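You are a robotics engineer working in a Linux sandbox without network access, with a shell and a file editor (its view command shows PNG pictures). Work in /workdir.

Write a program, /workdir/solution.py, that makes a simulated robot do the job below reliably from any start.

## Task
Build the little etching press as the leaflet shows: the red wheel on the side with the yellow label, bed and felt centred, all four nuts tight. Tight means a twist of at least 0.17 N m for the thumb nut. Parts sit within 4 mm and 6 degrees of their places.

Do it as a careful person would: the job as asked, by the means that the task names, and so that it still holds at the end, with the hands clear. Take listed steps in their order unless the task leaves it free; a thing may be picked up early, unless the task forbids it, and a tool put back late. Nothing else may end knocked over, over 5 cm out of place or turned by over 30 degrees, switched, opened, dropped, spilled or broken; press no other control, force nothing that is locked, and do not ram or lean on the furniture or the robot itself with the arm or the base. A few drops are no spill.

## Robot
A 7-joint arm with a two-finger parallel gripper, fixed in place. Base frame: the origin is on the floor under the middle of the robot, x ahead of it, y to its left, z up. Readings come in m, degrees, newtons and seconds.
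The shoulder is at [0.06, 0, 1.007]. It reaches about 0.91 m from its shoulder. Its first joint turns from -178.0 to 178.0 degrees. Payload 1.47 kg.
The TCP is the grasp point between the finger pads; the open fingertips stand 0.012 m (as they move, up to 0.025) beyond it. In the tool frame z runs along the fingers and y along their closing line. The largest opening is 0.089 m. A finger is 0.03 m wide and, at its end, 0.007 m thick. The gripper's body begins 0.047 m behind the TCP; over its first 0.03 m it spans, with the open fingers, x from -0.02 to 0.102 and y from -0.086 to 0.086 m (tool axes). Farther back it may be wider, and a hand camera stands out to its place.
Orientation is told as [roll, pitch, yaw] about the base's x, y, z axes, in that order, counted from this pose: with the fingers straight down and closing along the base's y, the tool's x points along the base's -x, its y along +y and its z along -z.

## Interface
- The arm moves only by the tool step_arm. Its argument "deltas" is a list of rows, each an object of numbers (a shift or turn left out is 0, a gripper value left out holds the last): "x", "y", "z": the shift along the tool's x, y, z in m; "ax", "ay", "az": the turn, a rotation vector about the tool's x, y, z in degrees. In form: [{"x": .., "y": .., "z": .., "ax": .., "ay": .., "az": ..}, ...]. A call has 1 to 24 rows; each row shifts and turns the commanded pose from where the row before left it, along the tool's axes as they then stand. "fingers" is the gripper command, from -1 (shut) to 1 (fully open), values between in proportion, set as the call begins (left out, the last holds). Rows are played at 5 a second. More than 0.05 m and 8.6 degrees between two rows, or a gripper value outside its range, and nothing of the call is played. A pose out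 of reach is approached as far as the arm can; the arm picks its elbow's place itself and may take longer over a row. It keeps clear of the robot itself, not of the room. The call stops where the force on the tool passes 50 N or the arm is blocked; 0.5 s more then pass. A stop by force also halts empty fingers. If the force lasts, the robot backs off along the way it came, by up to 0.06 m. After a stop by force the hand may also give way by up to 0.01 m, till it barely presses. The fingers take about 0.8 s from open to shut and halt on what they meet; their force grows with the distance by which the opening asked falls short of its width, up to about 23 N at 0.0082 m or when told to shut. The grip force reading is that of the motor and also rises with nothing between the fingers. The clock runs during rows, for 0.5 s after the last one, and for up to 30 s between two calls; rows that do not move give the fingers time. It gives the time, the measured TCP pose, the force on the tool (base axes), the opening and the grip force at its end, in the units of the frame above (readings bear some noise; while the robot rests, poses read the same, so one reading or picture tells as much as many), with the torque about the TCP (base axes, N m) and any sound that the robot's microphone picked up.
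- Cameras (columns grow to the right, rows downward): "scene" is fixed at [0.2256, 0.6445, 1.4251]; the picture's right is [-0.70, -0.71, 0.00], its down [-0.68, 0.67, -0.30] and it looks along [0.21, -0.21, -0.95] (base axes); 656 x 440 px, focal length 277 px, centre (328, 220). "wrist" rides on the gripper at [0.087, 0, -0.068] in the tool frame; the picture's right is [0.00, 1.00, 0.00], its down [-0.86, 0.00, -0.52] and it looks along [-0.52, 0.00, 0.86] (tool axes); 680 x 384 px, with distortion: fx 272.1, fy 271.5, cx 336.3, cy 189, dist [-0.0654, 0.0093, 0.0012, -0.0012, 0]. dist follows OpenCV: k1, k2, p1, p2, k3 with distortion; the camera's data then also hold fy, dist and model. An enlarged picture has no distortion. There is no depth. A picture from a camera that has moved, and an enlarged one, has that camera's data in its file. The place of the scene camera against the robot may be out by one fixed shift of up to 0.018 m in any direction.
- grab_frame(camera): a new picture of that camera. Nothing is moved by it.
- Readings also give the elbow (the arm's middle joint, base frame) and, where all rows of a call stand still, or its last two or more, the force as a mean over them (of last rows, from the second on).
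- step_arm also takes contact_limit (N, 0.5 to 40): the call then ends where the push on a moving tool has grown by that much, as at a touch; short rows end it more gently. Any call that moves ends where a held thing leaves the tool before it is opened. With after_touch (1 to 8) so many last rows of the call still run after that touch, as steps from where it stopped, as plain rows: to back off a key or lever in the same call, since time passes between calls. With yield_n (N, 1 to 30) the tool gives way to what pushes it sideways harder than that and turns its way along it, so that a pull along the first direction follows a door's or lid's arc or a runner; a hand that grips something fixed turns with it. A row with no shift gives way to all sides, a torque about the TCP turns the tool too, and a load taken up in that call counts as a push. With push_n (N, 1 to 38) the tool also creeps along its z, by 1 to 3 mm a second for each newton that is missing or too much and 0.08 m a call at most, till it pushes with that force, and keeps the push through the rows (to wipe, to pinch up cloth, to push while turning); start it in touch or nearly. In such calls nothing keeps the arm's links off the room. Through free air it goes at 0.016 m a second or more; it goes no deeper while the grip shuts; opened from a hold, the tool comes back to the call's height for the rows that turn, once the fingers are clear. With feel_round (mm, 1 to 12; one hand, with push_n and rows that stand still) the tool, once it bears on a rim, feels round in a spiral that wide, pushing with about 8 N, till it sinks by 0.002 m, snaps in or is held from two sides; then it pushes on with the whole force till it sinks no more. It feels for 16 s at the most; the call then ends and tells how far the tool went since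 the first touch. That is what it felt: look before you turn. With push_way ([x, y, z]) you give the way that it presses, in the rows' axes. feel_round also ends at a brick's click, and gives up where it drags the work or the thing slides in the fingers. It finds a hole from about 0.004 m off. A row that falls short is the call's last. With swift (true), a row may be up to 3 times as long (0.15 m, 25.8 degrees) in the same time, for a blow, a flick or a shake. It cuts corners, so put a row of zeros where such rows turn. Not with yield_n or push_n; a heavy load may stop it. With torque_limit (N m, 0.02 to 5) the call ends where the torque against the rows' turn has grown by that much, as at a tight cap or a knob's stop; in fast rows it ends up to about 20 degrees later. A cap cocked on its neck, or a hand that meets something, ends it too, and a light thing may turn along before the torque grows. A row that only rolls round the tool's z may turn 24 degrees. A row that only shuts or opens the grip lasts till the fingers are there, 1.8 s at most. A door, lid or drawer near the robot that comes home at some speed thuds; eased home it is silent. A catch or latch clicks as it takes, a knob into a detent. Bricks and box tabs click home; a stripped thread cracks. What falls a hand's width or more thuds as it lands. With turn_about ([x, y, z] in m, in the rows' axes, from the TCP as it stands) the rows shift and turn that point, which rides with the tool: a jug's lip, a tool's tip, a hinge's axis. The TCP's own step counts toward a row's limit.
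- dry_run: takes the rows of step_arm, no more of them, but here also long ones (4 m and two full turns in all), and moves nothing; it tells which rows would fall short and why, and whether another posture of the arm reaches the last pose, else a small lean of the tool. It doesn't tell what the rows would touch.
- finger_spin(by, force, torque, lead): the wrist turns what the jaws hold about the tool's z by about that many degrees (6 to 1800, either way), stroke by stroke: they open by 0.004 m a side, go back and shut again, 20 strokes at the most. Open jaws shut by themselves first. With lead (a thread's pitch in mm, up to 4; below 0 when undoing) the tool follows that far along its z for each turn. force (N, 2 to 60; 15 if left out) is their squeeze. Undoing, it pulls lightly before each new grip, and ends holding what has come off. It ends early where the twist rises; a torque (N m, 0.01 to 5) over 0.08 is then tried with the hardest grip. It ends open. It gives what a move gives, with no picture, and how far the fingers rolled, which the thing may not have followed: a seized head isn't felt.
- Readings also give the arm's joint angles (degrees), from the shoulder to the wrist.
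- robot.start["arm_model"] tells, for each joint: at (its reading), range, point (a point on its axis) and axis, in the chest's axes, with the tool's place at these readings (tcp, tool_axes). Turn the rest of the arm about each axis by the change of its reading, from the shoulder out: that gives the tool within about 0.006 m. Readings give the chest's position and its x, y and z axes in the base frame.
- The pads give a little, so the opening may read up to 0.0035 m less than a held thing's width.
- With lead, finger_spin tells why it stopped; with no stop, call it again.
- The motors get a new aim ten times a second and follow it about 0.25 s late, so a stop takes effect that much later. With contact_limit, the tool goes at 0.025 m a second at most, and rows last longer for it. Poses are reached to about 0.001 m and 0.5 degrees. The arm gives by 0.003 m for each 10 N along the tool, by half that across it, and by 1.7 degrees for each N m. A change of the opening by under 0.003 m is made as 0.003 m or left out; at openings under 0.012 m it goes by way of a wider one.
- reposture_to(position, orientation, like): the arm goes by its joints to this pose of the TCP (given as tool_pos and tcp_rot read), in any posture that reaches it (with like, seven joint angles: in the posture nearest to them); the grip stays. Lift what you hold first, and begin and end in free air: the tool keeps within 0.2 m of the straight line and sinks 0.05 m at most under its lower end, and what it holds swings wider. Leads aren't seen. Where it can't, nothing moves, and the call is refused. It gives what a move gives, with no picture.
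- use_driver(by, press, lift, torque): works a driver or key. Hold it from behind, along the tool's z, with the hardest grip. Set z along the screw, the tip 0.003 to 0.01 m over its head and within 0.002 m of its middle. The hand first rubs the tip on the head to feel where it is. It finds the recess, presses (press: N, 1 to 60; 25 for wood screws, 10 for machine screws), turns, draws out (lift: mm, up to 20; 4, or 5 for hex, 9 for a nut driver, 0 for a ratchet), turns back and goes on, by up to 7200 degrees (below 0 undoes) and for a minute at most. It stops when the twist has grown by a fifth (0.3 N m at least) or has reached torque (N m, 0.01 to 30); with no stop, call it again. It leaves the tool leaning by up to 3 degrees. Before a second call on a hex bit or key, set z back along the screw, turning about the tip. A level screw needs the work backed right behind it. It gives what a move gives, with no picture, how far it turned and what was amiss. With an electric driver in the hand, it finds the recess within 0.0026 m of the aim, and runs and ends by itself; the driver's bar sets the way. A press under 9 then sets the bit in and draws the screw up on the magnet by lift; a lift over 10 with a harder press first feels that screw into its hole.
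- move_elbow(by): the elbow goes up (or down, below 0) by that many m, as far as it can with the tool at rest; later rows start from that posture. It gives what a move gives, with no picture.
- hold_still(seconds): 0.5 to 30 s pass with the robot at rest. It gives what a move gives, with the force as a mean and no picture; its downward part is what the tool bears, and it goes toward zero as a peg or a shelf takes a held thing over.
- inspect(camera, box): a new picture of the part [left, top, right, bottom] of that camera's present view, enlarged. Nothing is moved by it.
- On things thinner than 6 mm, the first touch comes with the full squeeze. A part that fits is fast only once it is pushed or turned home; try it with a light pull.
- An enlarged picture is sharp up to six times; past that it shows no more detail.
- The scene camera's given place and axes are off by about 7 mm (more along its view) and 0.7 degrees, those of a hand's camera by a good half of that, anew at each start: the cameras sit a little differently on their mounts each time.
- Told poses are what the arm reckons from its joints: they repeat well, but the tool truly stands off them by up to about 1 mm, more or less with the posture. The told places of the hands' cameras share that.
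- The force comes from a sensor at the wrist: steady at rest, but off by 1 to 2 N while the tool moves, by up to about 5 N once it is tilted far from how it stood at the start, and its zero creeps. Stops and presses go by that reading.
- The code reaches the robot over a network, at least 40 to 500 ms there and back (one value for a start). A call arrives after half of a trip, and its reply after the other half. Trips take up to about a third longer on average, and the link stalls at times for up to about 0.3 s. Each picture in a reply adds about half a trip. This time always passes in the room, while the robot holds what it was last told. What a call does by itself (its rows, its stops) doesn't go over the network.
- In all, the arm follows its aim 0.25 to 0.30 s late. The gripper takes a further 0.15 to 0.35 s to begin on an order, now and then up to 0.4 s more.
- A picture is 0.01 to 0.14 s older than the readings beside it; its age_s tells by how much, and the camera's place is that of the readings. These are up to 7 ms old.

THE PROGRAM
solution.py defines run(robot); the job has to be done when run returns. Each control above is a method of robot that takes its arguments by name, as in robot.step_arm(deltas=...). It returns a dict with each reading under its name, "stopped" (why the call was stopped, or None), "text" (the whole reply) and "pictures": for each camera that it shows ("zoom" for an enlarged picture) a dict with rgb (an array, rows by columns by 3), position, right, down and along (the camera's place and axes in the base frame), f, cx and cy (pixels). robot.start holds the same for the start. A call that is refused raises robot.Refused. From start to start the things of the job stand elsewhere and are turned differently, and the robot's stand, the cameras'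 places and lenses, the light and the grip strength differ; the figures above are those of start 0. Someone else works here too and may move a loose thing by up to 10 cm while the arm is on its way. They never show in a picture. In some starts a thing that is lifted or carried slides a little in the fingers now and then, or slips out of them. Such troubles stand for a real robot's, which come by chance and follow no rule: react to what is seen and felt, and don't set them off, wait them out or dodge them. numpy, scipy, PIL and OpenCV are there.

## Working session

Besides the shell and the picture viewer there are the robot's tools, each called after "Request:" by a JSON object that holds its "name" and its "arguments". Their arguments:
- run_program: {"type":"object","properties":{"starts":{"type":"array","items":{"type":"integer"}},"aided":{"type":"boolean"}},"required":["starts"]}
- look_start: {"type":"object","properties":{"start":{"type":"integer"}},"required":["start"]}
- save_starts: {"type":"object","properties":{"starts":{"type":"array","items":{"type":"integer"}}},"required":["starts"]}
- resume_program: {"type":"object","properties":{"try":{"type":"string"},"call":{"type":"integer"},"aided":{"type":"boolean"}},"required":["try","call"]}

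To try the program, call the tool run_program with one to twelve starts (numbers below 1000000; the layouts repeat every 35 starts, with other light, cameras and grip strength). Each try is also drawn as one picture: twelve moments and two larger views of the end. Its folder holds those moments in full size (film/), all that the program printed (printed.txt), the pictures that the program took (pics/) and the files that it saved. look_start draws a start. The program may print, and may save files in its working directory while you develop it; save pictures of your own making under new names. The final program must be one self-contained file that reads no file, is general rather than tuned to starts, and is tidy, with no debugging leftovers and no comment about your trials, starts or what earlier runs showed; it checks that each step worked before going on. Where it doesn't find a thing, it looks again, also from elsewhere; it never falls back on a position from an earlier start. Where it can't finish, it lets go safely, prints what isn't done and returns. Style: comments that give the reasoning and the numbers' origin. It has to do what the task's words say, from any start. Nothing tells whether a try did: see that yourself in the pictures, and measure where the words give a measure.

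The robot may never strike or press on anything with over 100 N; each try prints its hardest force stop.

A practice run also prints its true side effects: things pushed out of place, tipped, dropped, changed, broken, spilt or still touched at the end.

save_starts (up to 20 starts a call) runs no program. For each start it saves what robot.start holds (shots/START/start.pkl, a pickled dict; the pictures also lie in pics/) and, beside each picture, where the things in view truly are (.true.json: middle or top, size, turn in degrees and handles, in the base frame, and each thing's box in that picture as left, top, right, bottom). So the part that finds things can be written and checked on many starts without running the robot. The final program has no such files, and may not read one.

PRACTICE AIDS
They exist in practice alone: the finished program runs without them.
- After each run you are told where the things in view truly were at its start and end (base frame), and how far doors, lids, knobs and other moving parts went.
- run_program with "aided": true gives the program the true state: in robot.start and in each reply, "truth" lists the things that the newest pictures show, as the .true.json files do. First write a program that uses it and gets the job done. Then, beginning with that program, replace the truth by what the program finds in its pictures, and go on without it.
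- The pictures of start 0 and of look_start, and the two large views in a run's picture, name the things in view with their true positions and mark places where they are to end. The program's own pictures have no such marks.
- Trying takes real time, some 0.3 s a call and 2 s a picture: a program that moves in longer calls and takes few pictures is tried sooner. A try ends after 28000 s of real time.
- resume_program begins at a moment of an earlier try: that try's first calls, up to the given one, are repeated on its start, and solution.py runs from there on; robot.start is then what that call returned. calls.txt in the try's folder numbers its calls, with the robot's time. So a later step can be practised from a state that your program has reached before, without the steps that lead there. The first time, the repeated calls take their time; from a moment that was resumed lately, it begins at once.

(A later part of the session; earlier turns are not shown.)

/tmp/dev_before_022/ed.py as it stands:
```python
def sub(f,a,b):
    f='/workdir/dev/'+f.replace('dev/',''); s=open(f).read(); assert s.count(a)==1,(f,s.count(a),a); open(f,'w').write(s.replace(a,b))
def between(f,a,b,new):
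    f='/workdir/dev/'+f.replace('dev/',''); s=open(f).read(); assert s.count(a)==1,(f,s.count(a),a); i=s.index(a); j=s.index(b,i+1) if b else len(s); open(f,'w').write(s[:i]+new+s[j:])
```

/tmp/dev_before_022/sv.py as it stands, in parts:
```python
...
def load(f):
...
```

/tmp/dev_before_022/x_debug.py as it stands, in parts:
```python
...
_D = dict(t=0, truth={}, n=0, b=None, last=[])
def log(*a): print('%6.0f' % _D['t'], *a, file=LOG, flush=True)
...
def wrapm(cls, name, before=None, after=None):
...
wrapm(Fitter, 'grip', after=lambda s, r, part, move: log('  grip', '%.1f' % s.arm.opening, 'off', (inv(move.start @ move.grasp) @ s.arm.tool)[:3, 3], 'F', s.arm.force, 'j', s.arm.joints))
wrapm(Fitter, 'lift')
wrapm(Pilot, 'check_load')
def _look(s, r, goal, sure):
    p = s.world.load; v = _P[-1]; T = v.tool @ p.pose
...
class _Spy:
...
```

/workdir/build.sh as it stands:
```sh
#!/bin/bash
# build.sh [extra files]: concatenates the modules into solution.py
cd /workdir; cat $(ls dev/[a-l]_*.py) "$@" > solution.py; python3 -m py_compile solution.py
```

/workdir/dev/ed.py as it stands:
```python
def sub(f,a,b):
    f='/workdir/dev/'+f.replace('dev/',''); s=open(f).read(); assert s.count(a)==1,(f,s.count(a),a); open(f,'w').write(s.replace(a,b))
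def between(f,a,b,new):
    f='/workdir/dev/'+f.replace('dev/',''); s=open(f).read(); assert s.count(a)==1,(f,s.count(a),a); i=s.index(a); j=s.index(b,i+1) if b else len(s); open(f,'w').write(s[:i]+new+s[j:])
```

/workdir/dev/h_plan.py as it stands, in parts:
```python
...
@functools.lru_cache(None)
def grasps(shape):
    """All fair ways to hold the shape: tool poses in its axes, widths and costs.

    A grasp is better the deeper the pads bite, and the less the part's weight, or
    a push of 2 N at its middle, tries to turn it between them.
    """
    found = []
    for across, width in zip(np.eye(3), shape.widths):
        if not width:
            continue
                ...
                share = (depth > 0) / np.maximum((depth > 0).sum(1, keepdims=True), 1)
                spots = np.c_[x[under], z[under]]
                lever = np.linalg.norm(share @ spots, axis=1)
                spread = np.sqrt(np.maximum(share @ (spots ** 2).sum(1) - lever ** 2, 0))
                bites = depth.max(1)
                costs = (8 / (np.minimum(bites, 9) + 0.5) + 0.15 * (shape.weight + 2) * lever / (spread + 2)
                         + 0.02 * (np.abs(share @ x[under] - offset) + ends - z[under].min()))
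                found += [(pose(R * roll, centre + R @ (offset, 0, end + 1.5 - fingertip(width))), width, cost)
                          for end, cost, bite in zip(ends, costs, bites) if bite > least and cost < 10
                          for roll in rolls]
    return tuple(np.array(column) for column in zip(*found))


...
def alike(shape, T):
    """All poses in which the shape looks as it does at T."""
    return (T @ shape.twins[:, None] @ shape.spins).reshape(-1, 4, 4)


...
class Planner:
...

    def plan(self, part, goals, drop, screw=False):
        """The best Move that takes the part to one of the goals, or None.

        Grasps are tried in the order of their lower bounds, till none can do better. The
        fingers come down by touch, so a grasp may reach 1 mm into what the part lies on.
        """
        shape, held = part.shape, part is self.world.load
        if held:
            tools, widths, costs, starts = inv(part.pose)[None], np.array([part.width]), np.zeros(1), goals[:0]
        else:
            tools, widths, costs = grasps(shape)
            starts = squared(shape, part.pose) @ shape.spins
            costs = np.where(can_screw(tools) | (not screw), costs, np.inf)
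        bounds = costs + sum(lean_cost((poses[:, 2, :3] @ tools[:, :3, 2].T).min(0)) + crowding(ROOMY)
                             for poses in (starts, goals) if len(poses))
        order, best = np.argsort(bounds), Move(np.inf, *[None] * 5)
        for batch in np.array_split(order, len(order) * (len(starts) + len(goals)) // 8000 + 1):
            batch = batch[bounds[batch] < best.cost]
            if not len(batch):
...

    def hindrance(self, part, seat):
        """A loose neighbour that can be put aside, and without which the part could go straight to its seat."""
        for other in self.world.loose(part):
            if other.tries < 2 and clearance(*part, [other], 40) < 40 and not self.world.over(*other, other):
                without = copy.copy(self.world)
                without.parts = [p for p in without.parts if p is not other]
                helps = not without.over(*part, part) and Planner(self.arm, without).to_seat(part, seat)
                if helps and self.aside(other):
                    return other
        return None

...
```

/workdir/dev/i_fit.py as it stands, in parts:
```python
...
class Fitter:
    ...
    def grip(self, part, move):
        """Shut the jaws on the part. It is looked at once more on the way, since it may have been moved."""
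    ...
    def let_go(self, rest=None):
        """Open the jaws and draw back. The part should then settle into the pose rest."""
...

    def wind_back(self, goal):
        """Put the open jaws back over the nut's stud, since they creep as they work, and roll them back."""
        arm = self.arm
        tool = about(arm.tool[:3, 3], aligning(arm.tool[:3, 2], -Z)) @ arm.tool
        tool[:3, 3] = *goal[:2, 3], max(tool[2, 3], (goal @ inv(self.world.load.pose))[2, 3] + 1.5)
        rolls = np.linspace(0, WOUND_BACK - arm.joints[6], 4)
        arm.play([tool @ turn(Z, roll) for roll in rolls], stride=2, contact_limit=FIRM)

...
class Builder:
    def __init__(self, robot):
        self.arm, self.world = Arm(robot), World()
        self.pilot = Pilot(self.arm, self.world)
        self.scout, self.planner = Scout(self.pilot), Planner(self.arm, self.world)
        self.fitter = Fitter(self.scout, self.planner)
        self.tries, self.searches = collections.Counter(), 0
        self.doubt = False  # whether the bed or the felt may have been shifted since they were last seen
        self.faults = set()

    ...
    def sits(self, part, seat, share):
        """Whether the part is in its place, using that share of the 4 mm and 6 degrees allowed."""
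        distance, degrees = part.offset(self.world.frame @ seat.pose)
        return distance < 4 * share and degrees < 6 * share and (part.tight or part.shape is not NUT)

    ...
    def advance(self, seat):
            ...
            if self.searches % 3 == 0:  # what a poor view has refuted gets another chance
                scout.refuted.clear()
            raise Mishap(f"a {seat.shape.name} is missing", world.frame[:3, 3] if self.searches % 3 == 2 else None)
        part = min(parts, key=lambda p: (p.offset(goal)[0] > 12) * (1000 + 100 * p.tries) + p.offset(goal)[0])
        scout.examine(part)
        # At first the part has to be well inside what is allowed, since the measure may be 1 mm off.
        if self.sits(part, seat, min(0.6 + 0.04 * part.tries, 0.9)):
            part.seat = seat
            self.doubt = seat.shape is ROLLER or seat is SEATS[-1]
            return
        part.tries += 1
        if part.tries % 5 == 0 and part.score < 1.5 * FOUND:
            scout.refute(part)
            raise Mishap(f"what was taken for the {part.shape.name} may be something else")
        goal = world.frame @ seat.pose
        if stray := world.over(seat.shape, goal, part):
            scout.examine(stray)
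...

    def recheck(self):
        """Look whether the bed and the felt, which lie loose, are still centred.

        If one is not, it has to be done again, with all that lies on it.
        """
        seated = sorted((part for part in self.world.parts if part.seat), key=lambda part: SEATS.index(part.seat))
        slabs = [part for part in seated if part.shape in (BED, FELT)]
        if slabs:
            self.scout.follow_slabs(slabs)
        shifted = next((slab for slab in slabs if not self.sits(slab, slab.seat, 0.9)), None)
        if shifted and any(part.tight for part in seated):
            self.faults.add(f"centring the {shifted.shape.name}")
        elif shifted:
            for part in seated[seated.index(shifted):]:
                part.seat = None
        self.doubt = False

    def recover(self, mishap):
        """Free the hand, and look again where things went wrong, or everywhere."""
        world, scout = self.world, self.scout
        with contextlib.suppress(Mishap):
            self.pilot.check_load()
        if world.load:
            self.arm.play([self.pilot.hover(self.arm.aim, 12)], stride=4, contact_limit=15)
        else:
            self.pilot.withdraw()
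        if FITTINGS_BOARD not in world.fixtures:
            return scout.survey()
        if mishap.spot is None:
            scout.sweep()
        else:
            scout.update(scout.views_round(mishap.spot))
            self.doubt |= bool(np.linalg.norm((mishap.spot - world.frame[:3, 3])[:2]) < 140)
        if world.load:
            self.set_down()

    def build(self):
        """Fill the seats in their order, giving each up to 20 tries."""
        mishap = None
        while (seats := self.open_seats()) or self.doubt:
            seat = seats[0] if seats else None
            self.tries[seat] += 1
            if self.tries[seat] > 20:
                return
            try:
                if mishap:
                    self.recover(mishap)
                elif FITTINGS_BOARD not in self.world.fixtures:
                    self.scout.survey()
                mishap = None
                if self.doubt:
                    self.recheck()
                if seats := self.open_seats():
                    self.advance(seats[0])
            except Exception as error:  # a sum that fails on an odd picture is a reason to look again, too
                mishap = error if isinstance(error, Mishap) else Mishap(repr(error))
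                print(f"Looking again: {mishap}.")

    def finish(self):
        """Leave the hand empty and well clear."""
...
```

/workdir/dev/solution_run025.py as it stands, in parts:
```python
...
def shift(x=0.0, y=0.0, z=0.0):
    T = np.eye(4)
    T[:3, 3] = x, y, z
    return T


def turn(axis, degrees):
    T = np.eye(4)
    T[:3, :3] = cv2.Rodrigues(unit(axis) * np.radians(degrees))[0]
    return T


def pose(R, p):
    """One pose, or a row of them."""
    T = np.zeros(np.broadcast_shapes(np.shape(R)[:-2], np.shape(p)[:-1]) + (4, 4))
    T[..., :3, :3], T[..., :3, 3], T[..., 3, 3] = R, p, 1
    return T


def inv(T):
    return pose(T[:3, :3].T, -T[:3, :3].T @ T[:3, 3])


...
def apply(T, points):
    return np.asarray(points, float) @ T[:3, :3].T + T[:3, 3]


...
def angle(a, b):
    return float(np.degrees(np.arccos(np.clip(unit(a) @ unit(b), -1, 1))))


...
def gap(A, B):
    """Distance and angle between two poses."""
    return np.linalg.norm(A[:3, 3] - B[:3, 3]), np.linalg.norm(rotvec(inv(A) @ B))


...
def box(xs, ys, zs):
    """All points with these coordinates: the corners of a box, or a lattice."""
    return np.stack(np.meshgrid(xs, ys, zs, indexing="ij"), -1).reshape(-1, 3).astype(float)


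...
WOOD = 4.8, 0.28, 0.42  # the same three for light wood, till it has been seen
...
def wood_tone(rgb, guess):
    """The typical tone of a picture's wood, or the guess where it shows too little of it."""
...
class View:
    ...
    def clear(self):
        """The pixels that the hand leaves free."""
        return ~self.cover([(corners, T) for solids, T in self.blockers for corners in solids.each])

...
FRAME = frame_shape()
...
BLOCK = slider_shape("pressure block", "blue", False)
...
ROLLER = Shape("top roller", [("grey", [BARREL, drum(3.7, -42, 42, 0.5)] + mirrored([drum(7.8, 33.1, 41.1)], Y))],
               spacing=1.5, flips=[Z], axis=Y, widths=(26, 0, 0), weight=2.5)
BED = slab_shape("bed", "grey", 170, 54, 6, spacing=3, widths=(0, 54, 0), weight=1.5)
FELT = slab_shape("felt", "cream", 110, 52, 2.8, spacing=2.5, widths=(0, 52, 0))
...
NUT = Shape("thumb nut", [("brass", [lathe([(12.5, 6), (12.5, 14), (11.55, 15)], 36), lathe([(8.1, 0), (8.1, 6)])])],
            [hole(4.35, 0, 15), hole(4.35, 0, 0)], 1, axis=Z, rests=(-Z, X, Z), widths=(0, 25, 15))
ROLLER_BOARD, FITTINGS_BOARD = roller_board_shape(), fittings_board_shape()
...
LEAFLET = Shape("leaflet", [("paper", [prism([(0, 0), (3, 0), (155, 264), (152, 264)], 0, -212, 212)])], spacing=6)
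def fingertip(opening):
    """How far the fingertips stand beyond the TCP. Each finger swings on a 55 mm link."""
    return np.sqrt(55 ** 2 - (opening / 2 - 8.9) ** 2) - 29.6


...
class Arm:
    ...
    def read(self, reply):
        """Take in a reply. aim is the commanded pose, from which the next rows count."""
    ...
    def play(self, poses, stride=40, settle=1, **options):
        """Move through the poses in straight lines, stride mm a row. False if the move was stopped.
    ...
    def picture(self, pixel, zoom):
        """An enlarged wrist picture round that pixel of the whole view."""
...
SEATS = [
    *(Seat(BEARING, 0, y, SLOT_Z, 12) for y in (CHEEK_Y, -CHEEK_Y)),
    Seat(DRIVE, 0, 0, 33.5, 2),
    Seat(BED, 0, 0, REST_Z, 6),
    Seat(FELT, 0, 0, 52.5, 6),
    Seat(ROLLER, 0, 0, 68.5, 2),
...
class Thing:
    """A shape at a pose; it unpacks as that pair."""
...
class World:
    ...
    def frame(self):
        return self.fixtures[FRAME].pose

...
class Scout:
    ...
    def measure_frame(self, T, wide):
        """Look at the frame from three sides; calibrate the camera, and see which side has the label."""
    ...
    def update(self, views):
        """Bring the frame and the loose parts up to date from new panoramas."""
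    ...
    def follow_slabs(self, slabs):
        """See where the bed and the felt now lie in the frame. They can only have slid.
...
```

```bash
cd /workdir && cp -r dev /tmp/dev_run025 && python - <<'EOF'
exec(open('/workdir/dev/ed.py').read())
sub('h_plan.py','''    def hindrance(self, part, seat):''','''    def back_to_seat(self, slab):
        """The Move that slides the bed or the felt back to its seat."""
        goals = alike(slab.shape, self.world.frame @ slab.seat.pose)
        return self.plan(slab, min(goals, key=lambda T: gap(T, slab.pose)[1])[None], 0)

    def hindrance(self, part, seat):''')
sub('i_fit.py','''    def wind_back(self, goal):''','''    def slide(self, slab, move):
        """Draw the bed or the felt to the goal without lifting it, so that the rest may stay on it."""
        arm = self.arm
        self.grip(slab, move)
        try:
            tool = move.goal @ inv(slab.pose)
            tool[2, 3] = arm.tool[2, 3]
            arm.play([tool], stride=1.5, settle=2, contact_limit=15)
            if not arm.stopped:  # the arm gives under the drag, and that is made up for
                arm.play([tool @ inv(arm.tool) @ arm.aim], stride=1.5, contact_limit=15)
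        finally:
            self.let_go()

    def wind_back(self, goal):''')
between('i_fit.py','''    def recheck(self):''','''    def recover(self, mishap):''','''    def recheck(self):
        """Look whether the bed and the felt, which lie loose, are still centred.

        One that is not is slid back. But till both blocks hold it, the top roller would be
        dragged along. A slab that cannot be slid is laid again, with all that lies on it.
        """
        seated = sorted((part for part in self.world.parts if part.seat), key=lambda part: SEATS.index(part.seat))
        slabs, shapes = [part for part in seated if part.shape in (BED, FELT)], [part.shape for part in seated]
        if slabs:
            self.scout.follow_slabs(slabs)
        if self.slides[len(seated)] < 5 and (ROLLER not in shapes or shapes.count(BLOCK) == 2):
            for slab in slabs:
                if not self.sits(slab, slab.seat, 0.5) and (move := self.planner.back_to_seat(slab)):
                    self.slides[len(seated)] += 1
                    return self.fitter.slide(slab, move)
        shifted = next((slab for slab in slabs if not self.sits(slab, slab.seat, 0.9)), None)
        if shifted and any(part.tight for part in seated):
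            self.faults.add(f"centring the {shifted.shape.name}")
        elif shifted:
            for part in seated[seated.index(shifted):]:
                part.seat = None
        self.doubt = False

''')
sub('i_fit.py','''                if self.doubt:
                    self.recheck()
''','''                while self.doubt:
                    self.recheck()
''')
sub('i_fit.py','''self.tries, self.searches = collections.Counter(), 0''','''self.tries, self.slides, self.searches = collections.Counter(), collections.Counter(), 0''')
sub('i_fit.py','''self.doubt = seat.shape is ROLLER or seat is SEATS[-1]''','''self.doubt = seat.shape in (FELT, ROLLER) or seat is SEATS[-1]''')
sub('x_debug.py',"wrapm(Fitter, 'lift')\n","wrapm(Fitter, 'lift')\nwrapm(Fitter, 'slide', before=lambda s, p, m: (_D.update(v=1), log('  SLIDE', p.shape.name)), after=lambda s, r, *a: _D.update(v=0))\n")
EOF
cat > dev/x_slide.py <<'EOF'


# resume from a finished press: rebuild the world, then centre the slabs; then displace them and centre again
def run(robot):
    b = Builder(_Spy(robot)); w = b.world; arm = b.arm
    r = robot.grab_frame(camera='scene'); T = {t['name']: t for t in r['truth']}
    def truth(tag):
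        r = robot.grab_frame(camera='scene'); T = {t['name']: t for t in r.get('truth', [])}
        F = T['press frame']; a = np.radians(F['yaw']); M = np.array([[np.cos(a), np.sin(a)], [-np.sin(a), np.cos(a)]])
        log('TRUTH', tag, F['centre'], F['yaw'], *['%s %s %s' % (n[:4], M @ (1000 * (np.array(T[n]['centre']) - F['centre'])[:2]), (T[n]['yaw'] - F['yaw'] + 90) % 180 - 90) for n in ('felt pad', 'press bed', 'top roller') if n in T])
    F = T['press frame']; F = shift(*1000 * np.array(F['centre'])[:2], 740) @ turn(Z, F['yaw'])
    L = T['press leaflet']; L = shift(*1000 * np.array(L['centre'])[:2], 740) @ turn(Z, L['yaw']) @ shift(y=-77)
    w.bench = 740.0; w.fixtures[LEAFLET] = Thing(LEAFLET, L, 0.6); w.fixtures[FRAME] = Thing(FRAME, F, 0.6)
    w.fixtures[FITTINGS_BOARD] = Thing(FITTINGS_BOARD, F @ shift(250, -30), 0.6)
    w.top = box((-500, 500), (-350, 100), [0])
    arm.wood = wood_tone(arm.picture(arm.lens[1], 1).rgb, WOOD)
    b.scout.measure_frame(F, [])
    for seat in SEATS:
        t = Thing(seat.shape, w.frame @ seat.pose, 0.6); t.seat = seat; t.tight = seat.shape is NUT; w.parts.append(t)
    felt, bed = [next(p for p in w.parts if p.shape is s) for s in (FELT, BED)]
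    truth('start')
    for slab, x, y, a in [(None, 0, 0, 0)] + CASES(felt, bed):
        if slab:
            log('#### displace', slab.shape.name, x, y, a)
            goal = min(alike(slab.shape, w.frame @ shift(x, y) @ slab.seat.pose @ turn(Z, a)), key=lambda T: gap(T, slab.pose)[1])
            move = b.planner.plan(slab, goal[None], 0)
            if not move: continue
            was = slab.pose
            try: b.fitter.slide(slab, move)
            except Mishap: pass
            slab.pose = was
            truth('displaced')
        b.doubt = True; b.slides.clear(); b.tries.clear(); b.build()
        truth('centred %s' % b.faults)
    b.finish()
CASES = lambda felt, bed: [(felt, 0, -4, 0), (felt, 0, 0, 6), (felt, 7, 2, -3), (bed, 5, 0, 0), (felt, -5, -3, -4), (bed, -8, 0, 0)]
EOF
./build.sh dev/x_debug.py dev/x_slide.py
```

```text
(no output)
```

Request:
{"name": "resume_program", "arguments": {"try": "025_start27", "call": 559, "aided": true}}

```text
start 27: the program crashed; ended at 1910 s after 0 calls; force stops 0; side effects: none; picture: runs/028_start27/film.png
truly, at the start (base frame, m): press frame middle [0.43, 0.493, 0.795], turned -50.0 degrees; drive roller middle [0.267, 0.549, 0.778], turned -44.0 degrees; press bed middle [0.25, 0.7, 0.76], turned -44.0 degrees; felt pad middle [0.155, 0.646, 0.758], turned -44.0 degrees; top roller middle [0.221, 0.582, 0.77], turned -44.0 degrees; brass bearing middle [0.472, 0.362, 0.751], turned 63.0 degrees; pressure block middle [0.591, 0.271, 0.756], turned -45.0 degrees; yoke bar middle [0.583, 0.375, 0.761], turned -45.0 degrees; brass bearing middle [0.554, 0.308, 0.756], turned -45.0 degrees; pressure block middle [0.655, 0.13, 0.748], turned 45.0 degrees; yoke bar middle [0.658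, 0.3, 0.761], turned -45.0 degrees; thumb nut middle [0.47, 0.301, 0.755], turned -45.0 degrees; thumb nut middle [0.508, 0.263, 0.755], turned -45.0 degrees; thumb nut middle [0.546, 0.225, 0.755], turned -45.0 degrees; thumb nut middle [0.666, 0.214, 0.749], turned 10.0 degrees; roller board middle [0.222, 0.629, 0.756], turned -44.0 degrees
truly, at the end (base frame, m): press frame middle [0.43, 0.493, 0.795], turned -50.0 degrees; drive roller middle [0.423, 0.487, 0.774], turned -50.0 degrees; press bed middle [0.431, 0.493, 0.79], turned -50.0 degrees; felt pad middle [0.433, 0.496, 0.794], turned 133.0 degrees; top roller middle [0.432, 0.494, 0.809], turned -50.0 degrees; pressure block middle [0.459, 0.517, 0.825], turned -50.0 degrees; yoke bar middle [0.458, 0.517, 0.837], turned -50.0 degrees; brass bearing middle [0.402, 0.47, 0.77], turned -50.0 degrees; pressure block middle [0.401, 0.469, 0.824], turned -50.0 degrees; yoke bar middle [0.401, 0.47, 0.837], turned -50.0 degrees; thumb nut middle [0.476, 0.496, 0.849], turned -57.0 degrees; thumb nut middle [0.384, 0.491, 0.849], turned -51.0 degrees; thumb nut middle [0.419, 0.449, 0.849], turned -104.0 degrees; thumb nut middle [0.441, 0.538, 0.849], turned -15.0 degrees; press leaflet middle [0.533, 0.647, 0.873], turned -46.0 degrees; roller board middle [0.222, 0.629, 0.756], turned -44.0 degrees
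Traceback (most recent call last):
  File "solution.py", line 2523, in run
    b = Builder(_Spy(robot)); w = b.world; arm = b.arm
  File "solution.py", line 2502, in _binit
    _D['b'] = self; _init(self, robot)
                    ~~~~~^^^^^^^^^^^^^
  File "solution.py", line 2202, in __init__
    self.arm, self.world = Arm(robot), World()
                           ~~~^^^^^^^
  File "solution.py", line 1022, in __init__
    wrist = start["pictures"]["wrist"]
            ~~~~~~~~~~~~~~~~~^^^^^^^^^
KeyError: 'wrist'
```

```bash
cd /workdir && python - <<'EOF'
exec(open('/workdir/dev/ed.py').read())
sub('x_slide.py',"    b = Builder(_Spy(robot));","    robot.start['pictures'] = robot.grab_frame(camera='wrist')['pictures']\n    b = Builder(_Spy(robot));")
EOF
./build.sh dev/x_debug.py dev/x_slide.py
```

```text
(no output)
```

Request:
{"name": "resume_program", "arguments": {"try": "025_start27", "call": 559, "aided": true}}

```text
start 27: the program ran to its end; ended at 2207 s after 138 calls; force stops 0; side effects: none; picture: runs/029_start27/film.png
truly, at the start (base frame, m): press frame middle [0.43, 0.493, 0.795], turned -50.0 degrees; drive roller middle [0.267, 0.549, 0.778], turned -44.0 degrees; press bed middle [0.25, 0.7, 0.76], turned -44.0 degrees; felt pad middle [0.155, 0.646, 0.758], turned -44.0 degrees; top roller middle [0.221, 0.582, 0.77], turned -44.0 degrees; brass bearing middle [0.472, 0.362, 0.751], turned 63.0 degrees; pressure block middle [0.591, 0.271, 0.756], turned -45.0 degrees; yoke bar middle [0.583, 0.375, 0.761], turned -45.0 degrees; brass bearing middle [0.554, 0.308, 0.756], turned -45.0 degrees; pressure block middle [0.655, 0.13, 0.748], turned 45.0 degrees; yoke bar middle [0.658, 0.3, 0.761], turned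 -45.0 degrees; thumb nut middle [0.47, 0.301, 0.755], turned -45.0 degrees; thumb nut middle [0.508, 0.263, 0.755], turned -45.0 degrees; thumb nut middle [0.546, 0.225, 0.755], turned -45.0 degrees; thumb nut middle [0.666, 0.214, 0.749], turned 10.0 degrees; roller board middle [0.222, 0.629, 0.756], turned -44.0 degrees
truly, at the end (base frame, m): press frame middle [0.43, 0.493, 0.795], turned -50.0 degrees; drive roller middle [0.423, 0.487, 0.774], turned -50.0 degrees; press bed middle [0.431, 0.492, 0.79], turned -50.0 degrees; felt pad middle [0.431, 0.493, 0.794], turned 130.0 degrees; top roller middle [0.429, 0.493, 0.809], turned -50.0 degrees; brass bearing middle [0.459, 0.517, 0.77], turned 130.0 degrees; pressure block middle [0.458, 0.517, 0.825], turned -50.0 degrees; yoke bar middle [0.458, 0.517, 0.837], turned -50.0 degrees; brass bearing middle [0.402, 0.47, 0.77], turned -50.0 degrees; pressure block middle [0.402, 0.47, 0.824], turned -50.0 degrees; yoke bar middle [0.401, 0.47, 0.837], turned -50.0 degrees; thumb nut middle [0.476, 0.496, 0.849], turned -57.0 degrees; thumb nut middle [0.384, 0.491, 0.849], turned -51.0 degrees; thumb nut middle [0.419, 0.449, 0.849], turned -104.0 degrees; thumb nut middle [0.441, 0.538, 0.849], turned -15.0 degrees; press leaflet middle [0.533, 0.647, 0.873], turned -46.0 degrees
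```

```bash
cd /workdir && cat runs/029_start27/log.txt | cut -c1-200
```

```text
  1931 frame False [430. 493. 740.] (array([430., 493., 740.]), -50.0, 0.6) mount [-1.    5.43 -1.44] [-0.02 -0.15  0.06] [4.89 0.27 0.4 ]
  1931 TRUTH start [0.43, 0.493, 0.795] -50.0 felt [-0.37  4.23] 3.0 pres [0.64 0.77] 0.0 top  [0.52 2.17] 0.0
  1949   slab bed F[-0.3  1.2 46.5] up[0. 0. 1.] yaw -0.2 err [ 0.1  2.6 -0.5] true tilt 0 yaw -50.0
  1949   slab felt F[-1.   4.2 52.5] up[-0.  0.  1.] yaw 3.1 err [ 0.   2.1 -0.1] true tilt 0 yaw 133.0
  1949   plan felt 1 None
  1949 TRUTH centred {'centring the felt'} [0.43, 0.493, 0.795] -50.0 felt [-0.37  4.23] 3.0 pres [0.64 0.77] 0.0 top  [0.52 2.17] 0.0
  1949 #### displace felt 0 -4 0
  1949   plan felt 1 None
  1949 #### displace felt 0 0 6
  1949   plan felt 1 None
  1949 #### displace felt 7 2 -3
  1949   plan felt 1 None
  1949 #### displace bed 5 0 0
  1949   plan bed 1 c9.8 w54 tip[89.4  0.  -5.9] lean 7 7 lift 0
  1949   SLIDE bed
  1960      play None  F [-2.2  0.5 -0.8] M [-0.07 -0.35  0.04] F[-73.6 -27.6 224.5] up[ 0.36  0.12 -0.93] yaw -160.4
  1972      play None  F [-1.8  0.2 -0.2] M [-0.03 -0.28  0.03] F[ 79.4   0.4 116.7] up[ 0.13 -0.   -0.99] yaw -0.3
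  1974      play 10  F [-2.   0.3  0. ] M [-0.04 -0.3   0.03] F[ 79.1   0.8 112.6] up[ 0.13 -0.   -0.99] yaw -0.3
  1977      play 4  F [-2.   0.3 -0.1] M [-0.04 -0.3   0.03] F[85.2  0.8 72.4] up[ 0.13 -0.   -0.99] yaw -0.3
  1979      play 1.5  F [-1.9 -0.1 -0.2] M [ 0.02 -0.3   0.03] F[85.6  0.5 63.1] up[ 0.13 -0.   -0.99] yaw -0.3
  1981      play None  F [-3.1 -1.6  0.5] M [-0.19 -0.17  0.06] F[86.4  0.1 62.9] up[ 0.13 -0.   -0.99] yaw -0.2
  1981   grip 54.0 off [ 0.14  0.79 -0.14] F [-3.1 -1.6  0.5] j [ 47.4  37.4   0.   92.1  -9.3  52.2 103.7]
  1983      play 1.5  F [-5.7 -0.5  1.1] M [ 0.   -0.1  -0.02] F[ 3.3  0.1 46.6] up[0. 0. 1.] yaw -0.1
  1984      play 1.5  F [-2.5  0.   0. ] M [-0.08 -0.16 -0.01] F[ 7.2  0.1 46.7] up[-0.   -0.01  1.  ] yaw -0.1
  1986      play None  F [-2.1  0.2 -0.1] M [-0.02 -0.32  0.03] F[93.1  0.4 63. ] up[ 0.13  0.01 -0.99] yaw 0.3
  1988      play 4  F [-2.   0.4 -0.6] M [-0.06 -0.31  0.03] F[89.9  0.1 87.7] up[ 0.13  0.01 -0.99] yaw 0.3
  1989      play 5  F [-1.8  0.2 -0.5] M [-0.02 -0.28  0.02] F[89.8  0.3 87.7] up[ 0.13  0.01 -0.99] yaw 0.3
  1991      play None  F [-1.7  0.1 -0.4] M [-0.01 -0.27  0.03] F[89.8  0.3 87.8] up[ 0.13  0.01 -0.99] yaw 0.3
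  1991 TRUTH displaced [0.43, 0.493, 0.795] -50.0 felt [6.8  3.43] 3.0 pres [ 7.81 -0.03] 0.0 top  [-0.12  1.41] 0.0
  1999   slab bed F[ 7.4  0.3 46.5] up[-0.  0.  1.] yaw 0.5 err [ 0.2  2.6 -0.4] true tilt 0 yaw -50.0
  1999   slab felt F[ 7.3  3.3 52.5] up[ 0. -0.  1.] yaw 3.7 err [ 0.4  1.6 -0. ] true tilt 0 yaw 133.0
  1999   plan bed 1 c9.4 w54 tip[89.4  0.  -5.9] lean 8 7 lift 0
  1999   SLIDE bed
  2008      play None  F [-1.8  1.  -0.3] M [-0.11 -0.24 -0.12] F[ 50.9 -59.1 224.5] up[-0.24  0.28 -0.93] yaw -49.3
  2011      play None  F [-1.7  0.3 -0.6] M [-0.03 -0.28  0.02] F[ 87.2   0.5 117. ] up[ 0.13  0.   -0.99] yaw 0.3
  2012      play 10  F [-2.   0.2  0. ] M [-0.02 -0.3   0.03] F[ 87.1   1.2 112.2] up[ 0.13  0.   -0.99] yaw 0.3
  2015      play 4  F [-1.7  0.2 -0.4] M [-0.03 -0.26  0.02] F[93.1  0.7 72.4] up[ 0.13  0.   -0.99] yaw 0.3
  2018      play 1.5  F [-1.8  0.3 -0.1] M [-0.04 -0.27  0.02] F[94.2  1.  62.8] up[ 0.13  0.   -0.99] yaw 0.3
  2020      play None  F [-4.1 -1.8  1. ] M [-0.06 -0.22  0.05] F[94.  -0.  63.1] up[ 0.13 -0.   -0.99] yaw 0.4
  2020   grip 54.0 off [ 0.08  1.11 -0.31] F [-4.1 -1.8  1. ] j [ 46.   37.1   1.   92.6 -10.3  51.8 103.2]
  2022      play 1.5  F [-1.8 -2.7  0.2] M [-0.04 -0.15  0.09] F[ 0.9 -0.5 46.7] up[-0.  0.  1.] yaw 0.4
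  2023      play 1.5  F [-1.9 -1.7 -0.3] M [ 0.1 -0.3  0.1] F[-0.6 -0.1 46.6] up[0. 0. 1.] yaw -0.0
  2025      play None  F [-1.9 -0.1 -0.3] M [ 0.02 -0.28  0.03] F[85.5  0.2 62.6] up[ 0.14  0.   -0.99] yaw -0.1
  2027      play 4  F [-1.8  0.1 -0.4] M [-0.01 -0.27  0.02] F[81.8 -0.2 87.5] up[ 0.14  0.   -0.99] yaw -0.1
  2028      play 5  F [-1.8  0.2 -0.7] M [-0.03 -0.28  0.03] F[82.   0.1 87.8] up[ 0.14  0.   -0.99] yaw -0.1
  2030      play None  F [-1.9  0.1 -0.7] M [-0.01 -0.29  0.03] F[82.   0.1 87.8] up[ 0.14  0.   -0.99] yaw -0.1
  2046   slab bed F[-0.2  0.9 46.5] up[-0.  0.  1.] yaw -0.0 err [ 0.8  1.4 -0.4] true tilt 0 yaw -50.0
  2046   slab felt F[-0.1  4.1 52.5] up[0. 0. 1.] yaw 3.2 err [ 1.3  1.4 -0.1] true tilt 0 yaw 133.0
  2046   plan felt 1 c12.3 w52 tip[62.5  0.  -0.5] lean 0 0 lift 0
  2046   SLIDE felt
  2054      play None  F [-2.1  0.9 -1. ] M [-0.11 -0.36  0.01] F[-73.9 -30.4 224.8] up[ 0.35  0.14 -0.93] yaw -157.1
  2065      play None  F [-1.5  0.2 -0.3] M [-0.02 -0.23  0.  ] F[ 62.7   7.5 129.5] up[ 0. -0. -1.] yaw 3.1
  2067      play 10  F [-1.6  0.1 -0.4] M [-0.02 -0.24  0.  ] F[ 61.6   7.  124.1] up[ 0. -0. -1.] yaw 3.1
  2069      play 4  F [-1.5  0.3 -0.3] M [-0.04 -0.23  0.01] F[61.5  7.2 84.5] up[ 0. -0. -1.] yaw 3.1
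  2072      play 1.5  F [-1.7  0.1  2.4] M [-0.13 -0.14  0.01] F[61.7  7.6 74.5] up[ 0.   -0.01 -1.  ] yaw 3.1
  2074      play None  F [-5.7 -4.1  5.9] M [-0.03 -0.05  0.03] F[61.7  6.6 76.2] up[ 0. -0. -1.] yaw 3.1
  2074   grip 52.0 off [-0.64  0.99 -1.48] F [-5.7 -4.1  5.9] j [45.9 37.1  1.9 90.2 -1.4 52.9 95.4]
  2077      play 1.5  F [0.  0.9 2.2] M [-0.09 -0.15 -0.01] F[ 0.2  1.  52.7] up[0. 0. 1.] yaw -0.1
  2078      play 1.5  F [0.4 1.5 2.3] M [-0.1  -0.14 -0.07] F[-0.   0.3 52.6] up[0. 0. 1.] yaw -0.2
  2080      play None  F [-1.5  0.3 -0.3] M [-0.05 -0.21  0.01] F[62.3 -0.5 75.3] up[-0.    0.01 -1.  ] yaw 0.2
  2082      play 4  F [-1.2  0.3 -0.7] M [-0.04 -0.17  0.  ] F[ 62.1  -0.7 100.6] up[-0.    0.01 -1.  ] yaw 0.2
  2084      play 5  F [-1.5  0.3 -0.5] M [-0.04 -0.21  0.02] F[ 61.9  -0.7 138.1] up[-0.    0.01 -1.  ] yaw 0.2
  2086      play None  F [-1.5  0.4 -0.6] M [-0.05 -0.21  0.02] F[ 61.9  -0.6 138.2] up[-0.    0.01 -1.  ] yaw 0.2
  2102   slab bed F[-0.   0.1 46.5] up[-0.  0.  1.] yaw -0.6 err [ 0.2  1.7 -0.4] true tilt 0 yaw -51.0
  2102   slab felt F[ 0.4  0.6 52.5] up[0. 0. 1.] yaw 0.3 err [ 0.8  0.7 -0. ] true tilt 0 yaw 130.0
  2102 TRUTH centred {'centring the felt'} [0.43, 0.493, 0.795] -50.0 felt [-0.77  0.64] 0.0 pres [0. 0.] -1.0 top  [ 0.12 -1.41] -1.0
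  2102 #### displace felt -5 -3 -4
  2102   plan felt 1 None
  2102 #### displace bed -8 0 0
  2102   plan bed 1 c9.7 w54 tip[-89.4   0.   -5.9] lean 7 7 lift 0
  2102   SLIDE bed
  2111      play None  F [-1.8  0.6 -1. ] M [-0.08 -0.32  0.03] F[-74.3 -26.9 224.7] up[ 0.35  0.13 -0.93] yaw -159.2
  2114      play None  F [-1.2 -0.1  0.1] M [ 0.03 -0.18 -0.02] F[-79.2   1.2 117.1] up[-0.13  0.   -0.99] yaw 179.5
  2116      play 10  F [-1.5  0.2 -0.2] M [-0.02 -0.21 -0.02] F[-79.3   1.  112.3] up[-0.13  0.   -0.99] yaw 179.5
  2119      play 4  F [-1.3  0.  -0.3] M [ 0.01 -0.19 -0.01] F[-84.2   0.7  72.6] up[-0.13  0.   -0.99] yaw 179.5
  2121      play 1.5  F [-1.1  0.3 -0.2] M [-0.04 -0.15  0.  ] F[-86.    0.5  62.8] up[-0.13  0.   -0.99] yaw 179.5
  2123      play None  F [-1.1  0.3  0.1] M [-0.03 -0.13  0.  ] F[-86.    0.5  63.1] up[-0.13  0.   -0.99] yaw 179.5
  2123   grip 54.0 off [-0.42 -0.53 -0.47] F [-1.1  0.3  0.1] j [ 36.1  46.7  30.3  84.1 -18.2  52.3 -60.8]
  2125      play 1.5  F [-1.1 -1.  -0.3] M [-0.09 -0.25 -0.06] F[-7.5 -0.4 47.2] up[-0.01  0.    1.  ] yaw -0.2
  2126      play 1.5  F [-1.3 -0.6 -0.1] M [-0.08 -0.23 -0.07] F[-7.5 -0.3 47.1] up[-0.  0.  1.] yaw -0.2
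  2128      play None  F [-1.4  0.1 -0.1] M [-0.01 -0.19 -0.02] F[-94.9  -0.3  62.7] up[-0.13 -0.01 -0.99] yaw -179.7
  2130      play 4  F [-1.6  0.1 -0.5] M [-0.01 -0.22 -0.02] F[-91.7   0.   87.5] up[-0.13 -0.01 -0.99] yaw -179.7
  2131      play 5  F [-1.4  0.  -0.3] M [ 0.01 -0.19 -0.02] F[-91.5   0.2  87.5] up[-0.13 -0.01 -0.99] yaw -179.7
  2133      play None  F [-1.3  0.2 -0.3] M [-0.02 -0.17 -0.01] F[-91.6   0.1  87.5] up[-0.13 -0.01 -0.99] yaw -179.7
  2133 TRUTH displaced [0.43, 0.493, 0.795] -50.0 felt [-8.58  0.67] 0.0 pres [-8.58  0.67] 0.0 top  [-1.29 -1.53] 0.0
  2148   slab bed F[-9.3  0.1 46.5] up[ 0. -0.  1.] yaw -0.2 err [-0.6  1.8 -0.4] true tilt 0 yaw -50.0
  2148   slab felt F[-9.7  0.3 52.5] up[-0. -0.  1.] yaw 0.5 err [-0.8  2.2 -0. ] true tilt 0 yaw 130.0
  2148   plan bed 1 c9.4 w54 tip[-89.4   0.   -5.9] lean 8 7 lift 0
  2148   SLIDE bed
  2156      play None  F [-0.9 -0.1  0.3] M [ 0.   -0.11 -0.02] F[ 76.6  19.5 224.2] up[-0.37 -0.1  -0.93] yaw 14.7
  2166      play None  F [-1.2  0.1 -0.2] M [ 0.   -0.17 -0.02] F[-89.2   0.3 116.7] up[-0.13  0.01 -0.99] yaw 180.0
  2168      play 10  F [-1.5  0.2 -0.1] M [-0.02 -0.22 -0.01] F[-90.1   0.1 111.4] up[-0.13  0.01 -0.99] yaw 179.9
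  2171      play 4  F [-1.2 -0.1 -0.2] M [ 0.02 -0.17 -0.01] F[-94.5   0.2  72.3] up[-0.13  0.   -0.99] yaw 179.9
  2173      play 1.5  F [-1.2 -0.1  0. ] M [ 0.02 -0.18 -0.01] F[-96.   -0.2  63.1] up[-0.13 -0.   -0.99] yaw 179.9
  2175      play None  F [-1.5 -0.2  0.2] M [ 0.01 -0.19 -0.01] F[-96.   -0.3  63.3] up[-0.13  0.   -0.99] yaw 179.9
  2175   grip 53.6 off [ 0.27 -0.77 -0.55] F [-1.5 -0.2  0.2] j [ 37.4  47.1  29.9  83.2 -17.9  52.6 -60.5]
  2178      play 1.5  F [-1.7  1.1 -0.2] M [-0.05 -0.21 -0.05] F[ 0.4  0.1 46.6] up[-0.  0.  1.] yaw -0.1
  2179      play 1.5  F [ 0.2  0.2 -0.2] M [-0.1  -0.21  0.1 ] F[ 0.2 -0.  46.5] up[-0.  0.  1.] yaw -0.0
  2180      play None  F [-1.1  0.2 -0.2] M [-0.02 -0.15  0.  ] F[-86.3  -0.1  63.2] up[-0.13  0.   -0.99] yaw 180.0
  2182      play 4  F [-1.3  0.1 -0.5] M [ 0.01 -0.17 -0.02] F[-83.4  -0.1  88.1] up[-0.13  0.   -0.99] yaw 180.0
  2184      play 5  F [-1.   0.2 -0.3] M [-0.01 -0.13 -0.01] F[-83.7  -0.3  87.7] up[-0.13  0.   -0.99] yaw 180.0
  2186      play None  F [-1.   0.1 -0.4] M [ 0.01 -0.13 -0.01] F[-83.7  -0.3  87.7] up[-0.13  0.   -0.99] yaw 180.0
  2200   slab bed F[ 1.2  0.4 46.5] up[-0.  0.  1.] yaw -0.1 err [ 0.5  1.7 -0.4] true tilt 0 yaw -50.0
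  2200   slab felt F[ 0.2  0.7 52.5] up[-0. -0.  1.] yaw 0.7 err [0.1 1.7 0. ] true tilt 0 yaw 130.0
  2200 TRUTH centred {'centring the felt'} [0.43, 0.493, 0.795] -50.0 felt [0.64 0.77] 0.0 pres [1.41 0.12] 0.0 top  [-0.64 -0.77] 0.0
```

```bash
cd /workdir && cat > dev/t46.py <<'EOF'
exec(open('/workdir/dev/sv.py').read())
np.set_printoptions(suppress=True,precision=1,linewidth=200)
D,V,b=load(sorted(glob.glob('/workdir/runs/026_start27/d*ex_thumbnut.pkl'))[-1]); w=b.world
for p in w.parts:
    if p.shape is NUT and not p.seat: p.seat=SEATS[-1]
    if p.seat: p.pose=w.frame@p.seat.pose
felt=[p for p in w.parts if p.shape is FELT][0]
print(len(grasps(FELT)[0]))
for x,y,a in [(0,2.5,0),(0,4.2,3),(0,-4,0),(0,0,3),(0,0,4.5),(0,0,6),(0,2,5),(0,-2,5),(0,0,8),(3,0,0),(7,2,-3),(-5,-3,-4),(20,0,0),(-25,1,2),(1,3,1),(-1,3,1),(1,-2,4)]:
    felt.pose=w.frame@shift(x,y)@felt.seat.pose@turn(Z,a); t=time.time()
    m=b.planner.back_to_seat(felt)
    print((x,y,a), m and 'c%.1f tip%s lean %d lift %d'%(m.cost,apply(m.grasp,[0,0,fingertip(m.width)]).round(1),angle((m.goal@m.grasp)[:3,2],-Z),m.lift),'%.1f s'%(time.time()-t))
EOF
sed -i 's/gap(T, slab.pose)\[1\])\[None\], 0)/gap(T, slab.pose)[1])[None], 1)/' dev/h_plan.py && python dev/t46.py
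```

```text
28380
(0, 2.5, 0) c10.9 tip[-62.5   0.   -0.5] lean 0 lift 0 0.8 s
(0, 4.2, 3) c10.9 tip[-62.5   0.   -0.5] lean 0 lift 0 0.7 s
(0, -4, 0) c10.9 tip[-62.5   0.   -0.5] lean 0 lift 0 0.8 s
(0, 0, 3) c10.9 tip[-62.5   0.   -0.5] lean 0 lift 0 0.7 s
(0, 0, 4.5) c11.9 tip[-62.5   0.   -0.5] lean 0 lift 0 0.6 s
(0, 0, 6) None 0.5 s
(0, 2, 5) None 0.5 s
(0, -2, 5) None 0.6 s
(0, 0, 8) None 0.4 s
(3, 0, 0) c8.8 tip[62.5  0.  -1.3] lean 0 lift 1 0.7 s
(7, 2, -3) c10.9 tip[62.5  0.  -0.5] lean 0 lift 0 0.7 s
(-5, -3, -4) c10.9 tip[-62.5   0.   -0.5] lean 0 lift 0 0.7 s
(20, 0, 0) c8.8 tip[62.5  0.  -1.3] lean 0 lift 1 0.6 s
(-25, 1, 2) c10.9 tip[-62.5   0.   -0.5] lean 0 lift 0 0.9 s
(1, 3, 1) c10.9 tip[-62.5   0.   -0.5] lean 0 lift 0 0.8 s
(-1, 3, 1) c10.9 tip[-62.5   0.   -0.5] lean 0 lift 0 0.8 s
(1, -2, 4) c10.9 tip[62.5  0.  -0.5] lean 0 lift 0 0.6 s
```

```bash
cd /workdir && python - <<'EOF'
exec(open('/workdir/dev/ed.py').read())
sub('h_plan.py','def grasps(shape):\n    """All fair ways to hold the shape: tool poses in its axes, widths and costs.','def grasps(shape, limit):\n    """All ways to hold the shape that cost less than limit: tool poses in its axes, widths and costs.')
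sub('h_plan.py','bite > least and cost < 10','bite > least and cost < limit')
sub('h_plan.py','def plan(self, part, goals, drop, screw=False):','def plan(self, part, goals, drop, screw=False, limit=10):')
sub('h_plan.py','costs = grasps(shape)','costs = grasps(shape, limit)')
sub('h_plan.py','''        """The Move that slides the bed or the felt back to its seat."""''','''        """The Move that slides the bed or the felt back to its seat. As nothing is lifted, a poor grasp will do."""''')
sub('h_plan.py','[None], 1)','[None], 1, limit=16)')
between('i_fit.py','''            arm.play([tool], stride=1.5, settle=2, contact_limit=15)''','''        finally:''','''            arm.play([tool], stride=1.5, settle=6, contact_limit=15)
''')
EOF
sed -i 's/grasps(FELT)/grasps(FELT,16)/' dev/t46.py; grep -n "grasps(" dev/*.py; python dev/t46.py; ./build.sh dev/x_debug.py dev/x_slide.py
```

```text
dev/h_plan.py:30:def grasps(shape, limit):
dev/h_plan.py:179:            tools, widths, costs = grasps(shape, limit)
dev/solution_run025.py:1747:def grasps(shape):
dev/solution_run025.py:1896:            tools, widths, costs = grasps(shape)
dev/t10.py:7:    t0=time.time(); g=grasps(sh); print(sh.name,len(g[0]),g[2].min().round(2),round(time.time()-t0,1))
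dev/t12.py:13:tools,widths,costs=grasps(FELT)
dev/t21.py:6:tools,widths,costs=grasps(FELT); T=p.pose@tools
dev/t46.py:8:print(len(grasps(FELT,16)[0]))
29552
(0, 2.5, 0) c10.9 tip[-62.5   0.   -0.5] lean 0 lift 0 0.8 s
(0, 4.2, 3) c10.9 tip[-62.5   0.   -0.5] lean 0 lift 0 0.7 s
(0, -4, 0) c10.9 tip[-62.5   0.   -0.5] lean 0 lift 0 0.8 s
(0, 0, 3) c10.9 tip[-62.5   0.   -0.5] lean 0 lift 0 0.7 s
(0, 0, 4.5) c11.9 tip[-62.5   0.   -0.5] lean 0 lift 0 0.6 s
(0, 0, 6) None 0.6 s
(0, 2, 5) None 0.6 s
(0, -2, 5) None 0.7 s
(0, 0, 8) None 0.5 s
(3, 0, 0) c8.8 tip[62.5  0.  -1.3] lean 0 lift 1 0.7 s
(7, 2, -3) c10.9 tip[62.5  0.  -0.5] lean 0 lift 0 0.7 s
(-5, -3, -4) c10.9 tip[-62.5   0.   -0.5] lean 0 lift 0 0.7 s
(20, 0, 0) c8.8 tip[62.5  0.  -1.3] lean 0 lift 1 0.6 s
(-25, 1, 2) c10.9 tip[-62.5   0.   -0.5] lean 0 lift 0 0.9 s
(1, 3, 1) c10.9 tip[-62.5   0.   -0.5] lean 0 lift 0 0.8 s
(-1, 3, 1) c10.9 tip[-62.5   0.   -0.5] lean 0 lift 0 0.8 s
(1, -2, 4) c10.9 tip[62.5  0.  -0.5] lean 0 lift 0 0.6 s
```

Request:
{"name": "resume_program", "arguments": {"try": "025_start27", "call": 559, "aided": true}}

```text
start 27: the program ran to its end; ended at 4905 s after 2127 calls; force stops 0; side effects: none; picture: runs/030_start27/film.png
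truly, at the start (base frame, m): press frame middle [0.43, 0.493, 0.795], turned -50.0 degrees; drive roller middle [0.267, 0.549, 0.778], turned -44.0 degrees; press bed middle [0.25, 0.7, 0.76], turned -44.0 degrees; felt pad middle [0.155, 0.646, 0.758], turned -44.0 degrees; top roller middle [0.221, 0.582, 0.77], turned -44.0 degrees; brass bearing middle [0.472, 0.362, 0.751], turned 63.0 degrees; pressure block middle [0.591, 0.271, 0.756], turned -45.0 degrees; yoke bar middle [0.583, 0.375, 0.761], turned -45.0 degrees; brass bearing middle [0.554, 0.308, 0.756], turned -45.0 degrees; pressure block middle [0.655, 0.13, 0.748], turned 45.0 degrees; yoke bar middle [0.658, 0.3, 0.761], turned -45.0 degrees; thumb nut middle [0.47, 0.301, 0.755], turned -45.0 degrees; thumb nut middle [0.508, 0.263, 0.755], turned -45.0 degrees; thumb nut middle [0.546, 0.225, 0.755], turned -45.0 degrees; thumb nut middle [0.666, 0.214, 0.749], turned 10.0 degrees; roller board middle [0.222, 0.629, 0.756], turned -44.0 degrees
truly, at the end (base frame, m): press frame middle [0.43, 0.493, 0.795], turned -50.0 degrees; drive roller middle [0.423, 0.487, 0.774], turned -50.0 degrees; press bed middle [0.425, 0.501, 0.79], turned -51.0 degrees; felt pad middle [0.426, 0.503, 0.794], turned 132.0 degrees; top roller middle [0.431, 0.494, 0.809], turned -50.0 degrees; brass bearing middle [0.459, 0.517, 0.77], turned 130.0 degrees; pressure block middle [0.459, 0.517, 0.825], turned -50.0 degrees; yoke bar middle [0.458, 0.517, 0.837], turned -50.0 degrees; brass bearing middle [0.402, 0.47, 0.77], turned -50.0 degrees; pressure block middle [0.401, 0.47, 0.824], turned -50.0 degrees; yoke bar middle [0.401, 0.47, 0.837], turned -50.0 degrees; thumb nut middle [0.476, 0.496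, 0.849], turned -57.0 degrees; thumb nut middle [0.384, 0.491, 0.849], turned -51.0 degrees; thumb nut middle [0.419, 0.449, 0.849], turned -104.0 degrees; thumb nut middle [0.441, 0.538, 0.849], turned -15.0 degrees; press leaflet middle [0.533, 0.647, 0.873], turned -46.0 degrees
argument 'limit'").
Looking again: TypeError("_plan() got an unexpected keyword argument 'limit'").
Looking again: TypeError("_plan() got an unexpected keyword argument 'limit'").
Looking again: TypeError("_plan() got an unexpected keyword argument 'limit'").
Looking again: TypeError("_plan() got an unexpected keyword argument 'limit'").
Looking again: TypeError("_plan() got an unexpected keyword argument 'limit'").
Looking again: TypeError("_plan() got an unexpected keyword argument 'limit'").
Looking again: TypeError("_plan() got an unexpected keyword argument 'limit'").
Looking again: TypeError("_plan() got an unexpected keyword argument 'limit'").
Looking again: TypeError("_plan() got an unexpected keyword argument 'limit'").
Looking again: TypeError("_plan() got an unexpected keyword argument 'limit'").
Looking again: TypeError("_plan() got an unexpected keyword argument 'limit'").
Looking again: TypeError("_plan() got an unexpected keyword argument 'limit'").
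Looking again: TypeError("_plan() got an unexpected keyword argument 'limit'").
Looking again: TypeError("_plan() got an unexpected keyword argument 'limit'").
Looking again: TypeError("_plan() got an unexpected keyword argument 'limit'").
Looking again: TypeError("_plan() got an unexpected keyword argument 'limit'").
Looking again: TypeError("_plan() got an unexpected keyword argument 'limit'").
Looking again: TypeError("_plan() got an unexpected keyword argument 'limit'").
Looking again: TypeError("_plan() got an unexpected keyword argument 'limit'").
Looking again: TypeError("_plan() got an unexpected keyword argument 'limit'").
Looking again: TypeError("_plan() got an unexpected keyword argument 'limit'").
Looking again: TypeError("_plan() got an unexpected keyword argument 'limit'").
Looking again: TypeError("_plan() got an unexpected keyword argument 'limit'").
Looking again: TypeError("_plan() got an unexpected keyword argument 'limit'").
Looking again: TypeError("_plan() got an unexpected keyword argument 'limit'").
Looking again: TypeError("_plan() got an unexpected keyword argument 'limit'").
Looking again: TypeError("_plan() got an unexpected keyword argument 'limit'").
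Looking again: TypeError("_plan() got an unexpected keyword argument 'limit'").
Looking again: TypeError("_plan() got an unexpected keyword argument 'limit'").
Looking again: TypeError("_plan() got an unexpected keyword argument 'limit'").
Looking again: TypeError("_plan() got an unexpected keyword argument 'limit'").
```

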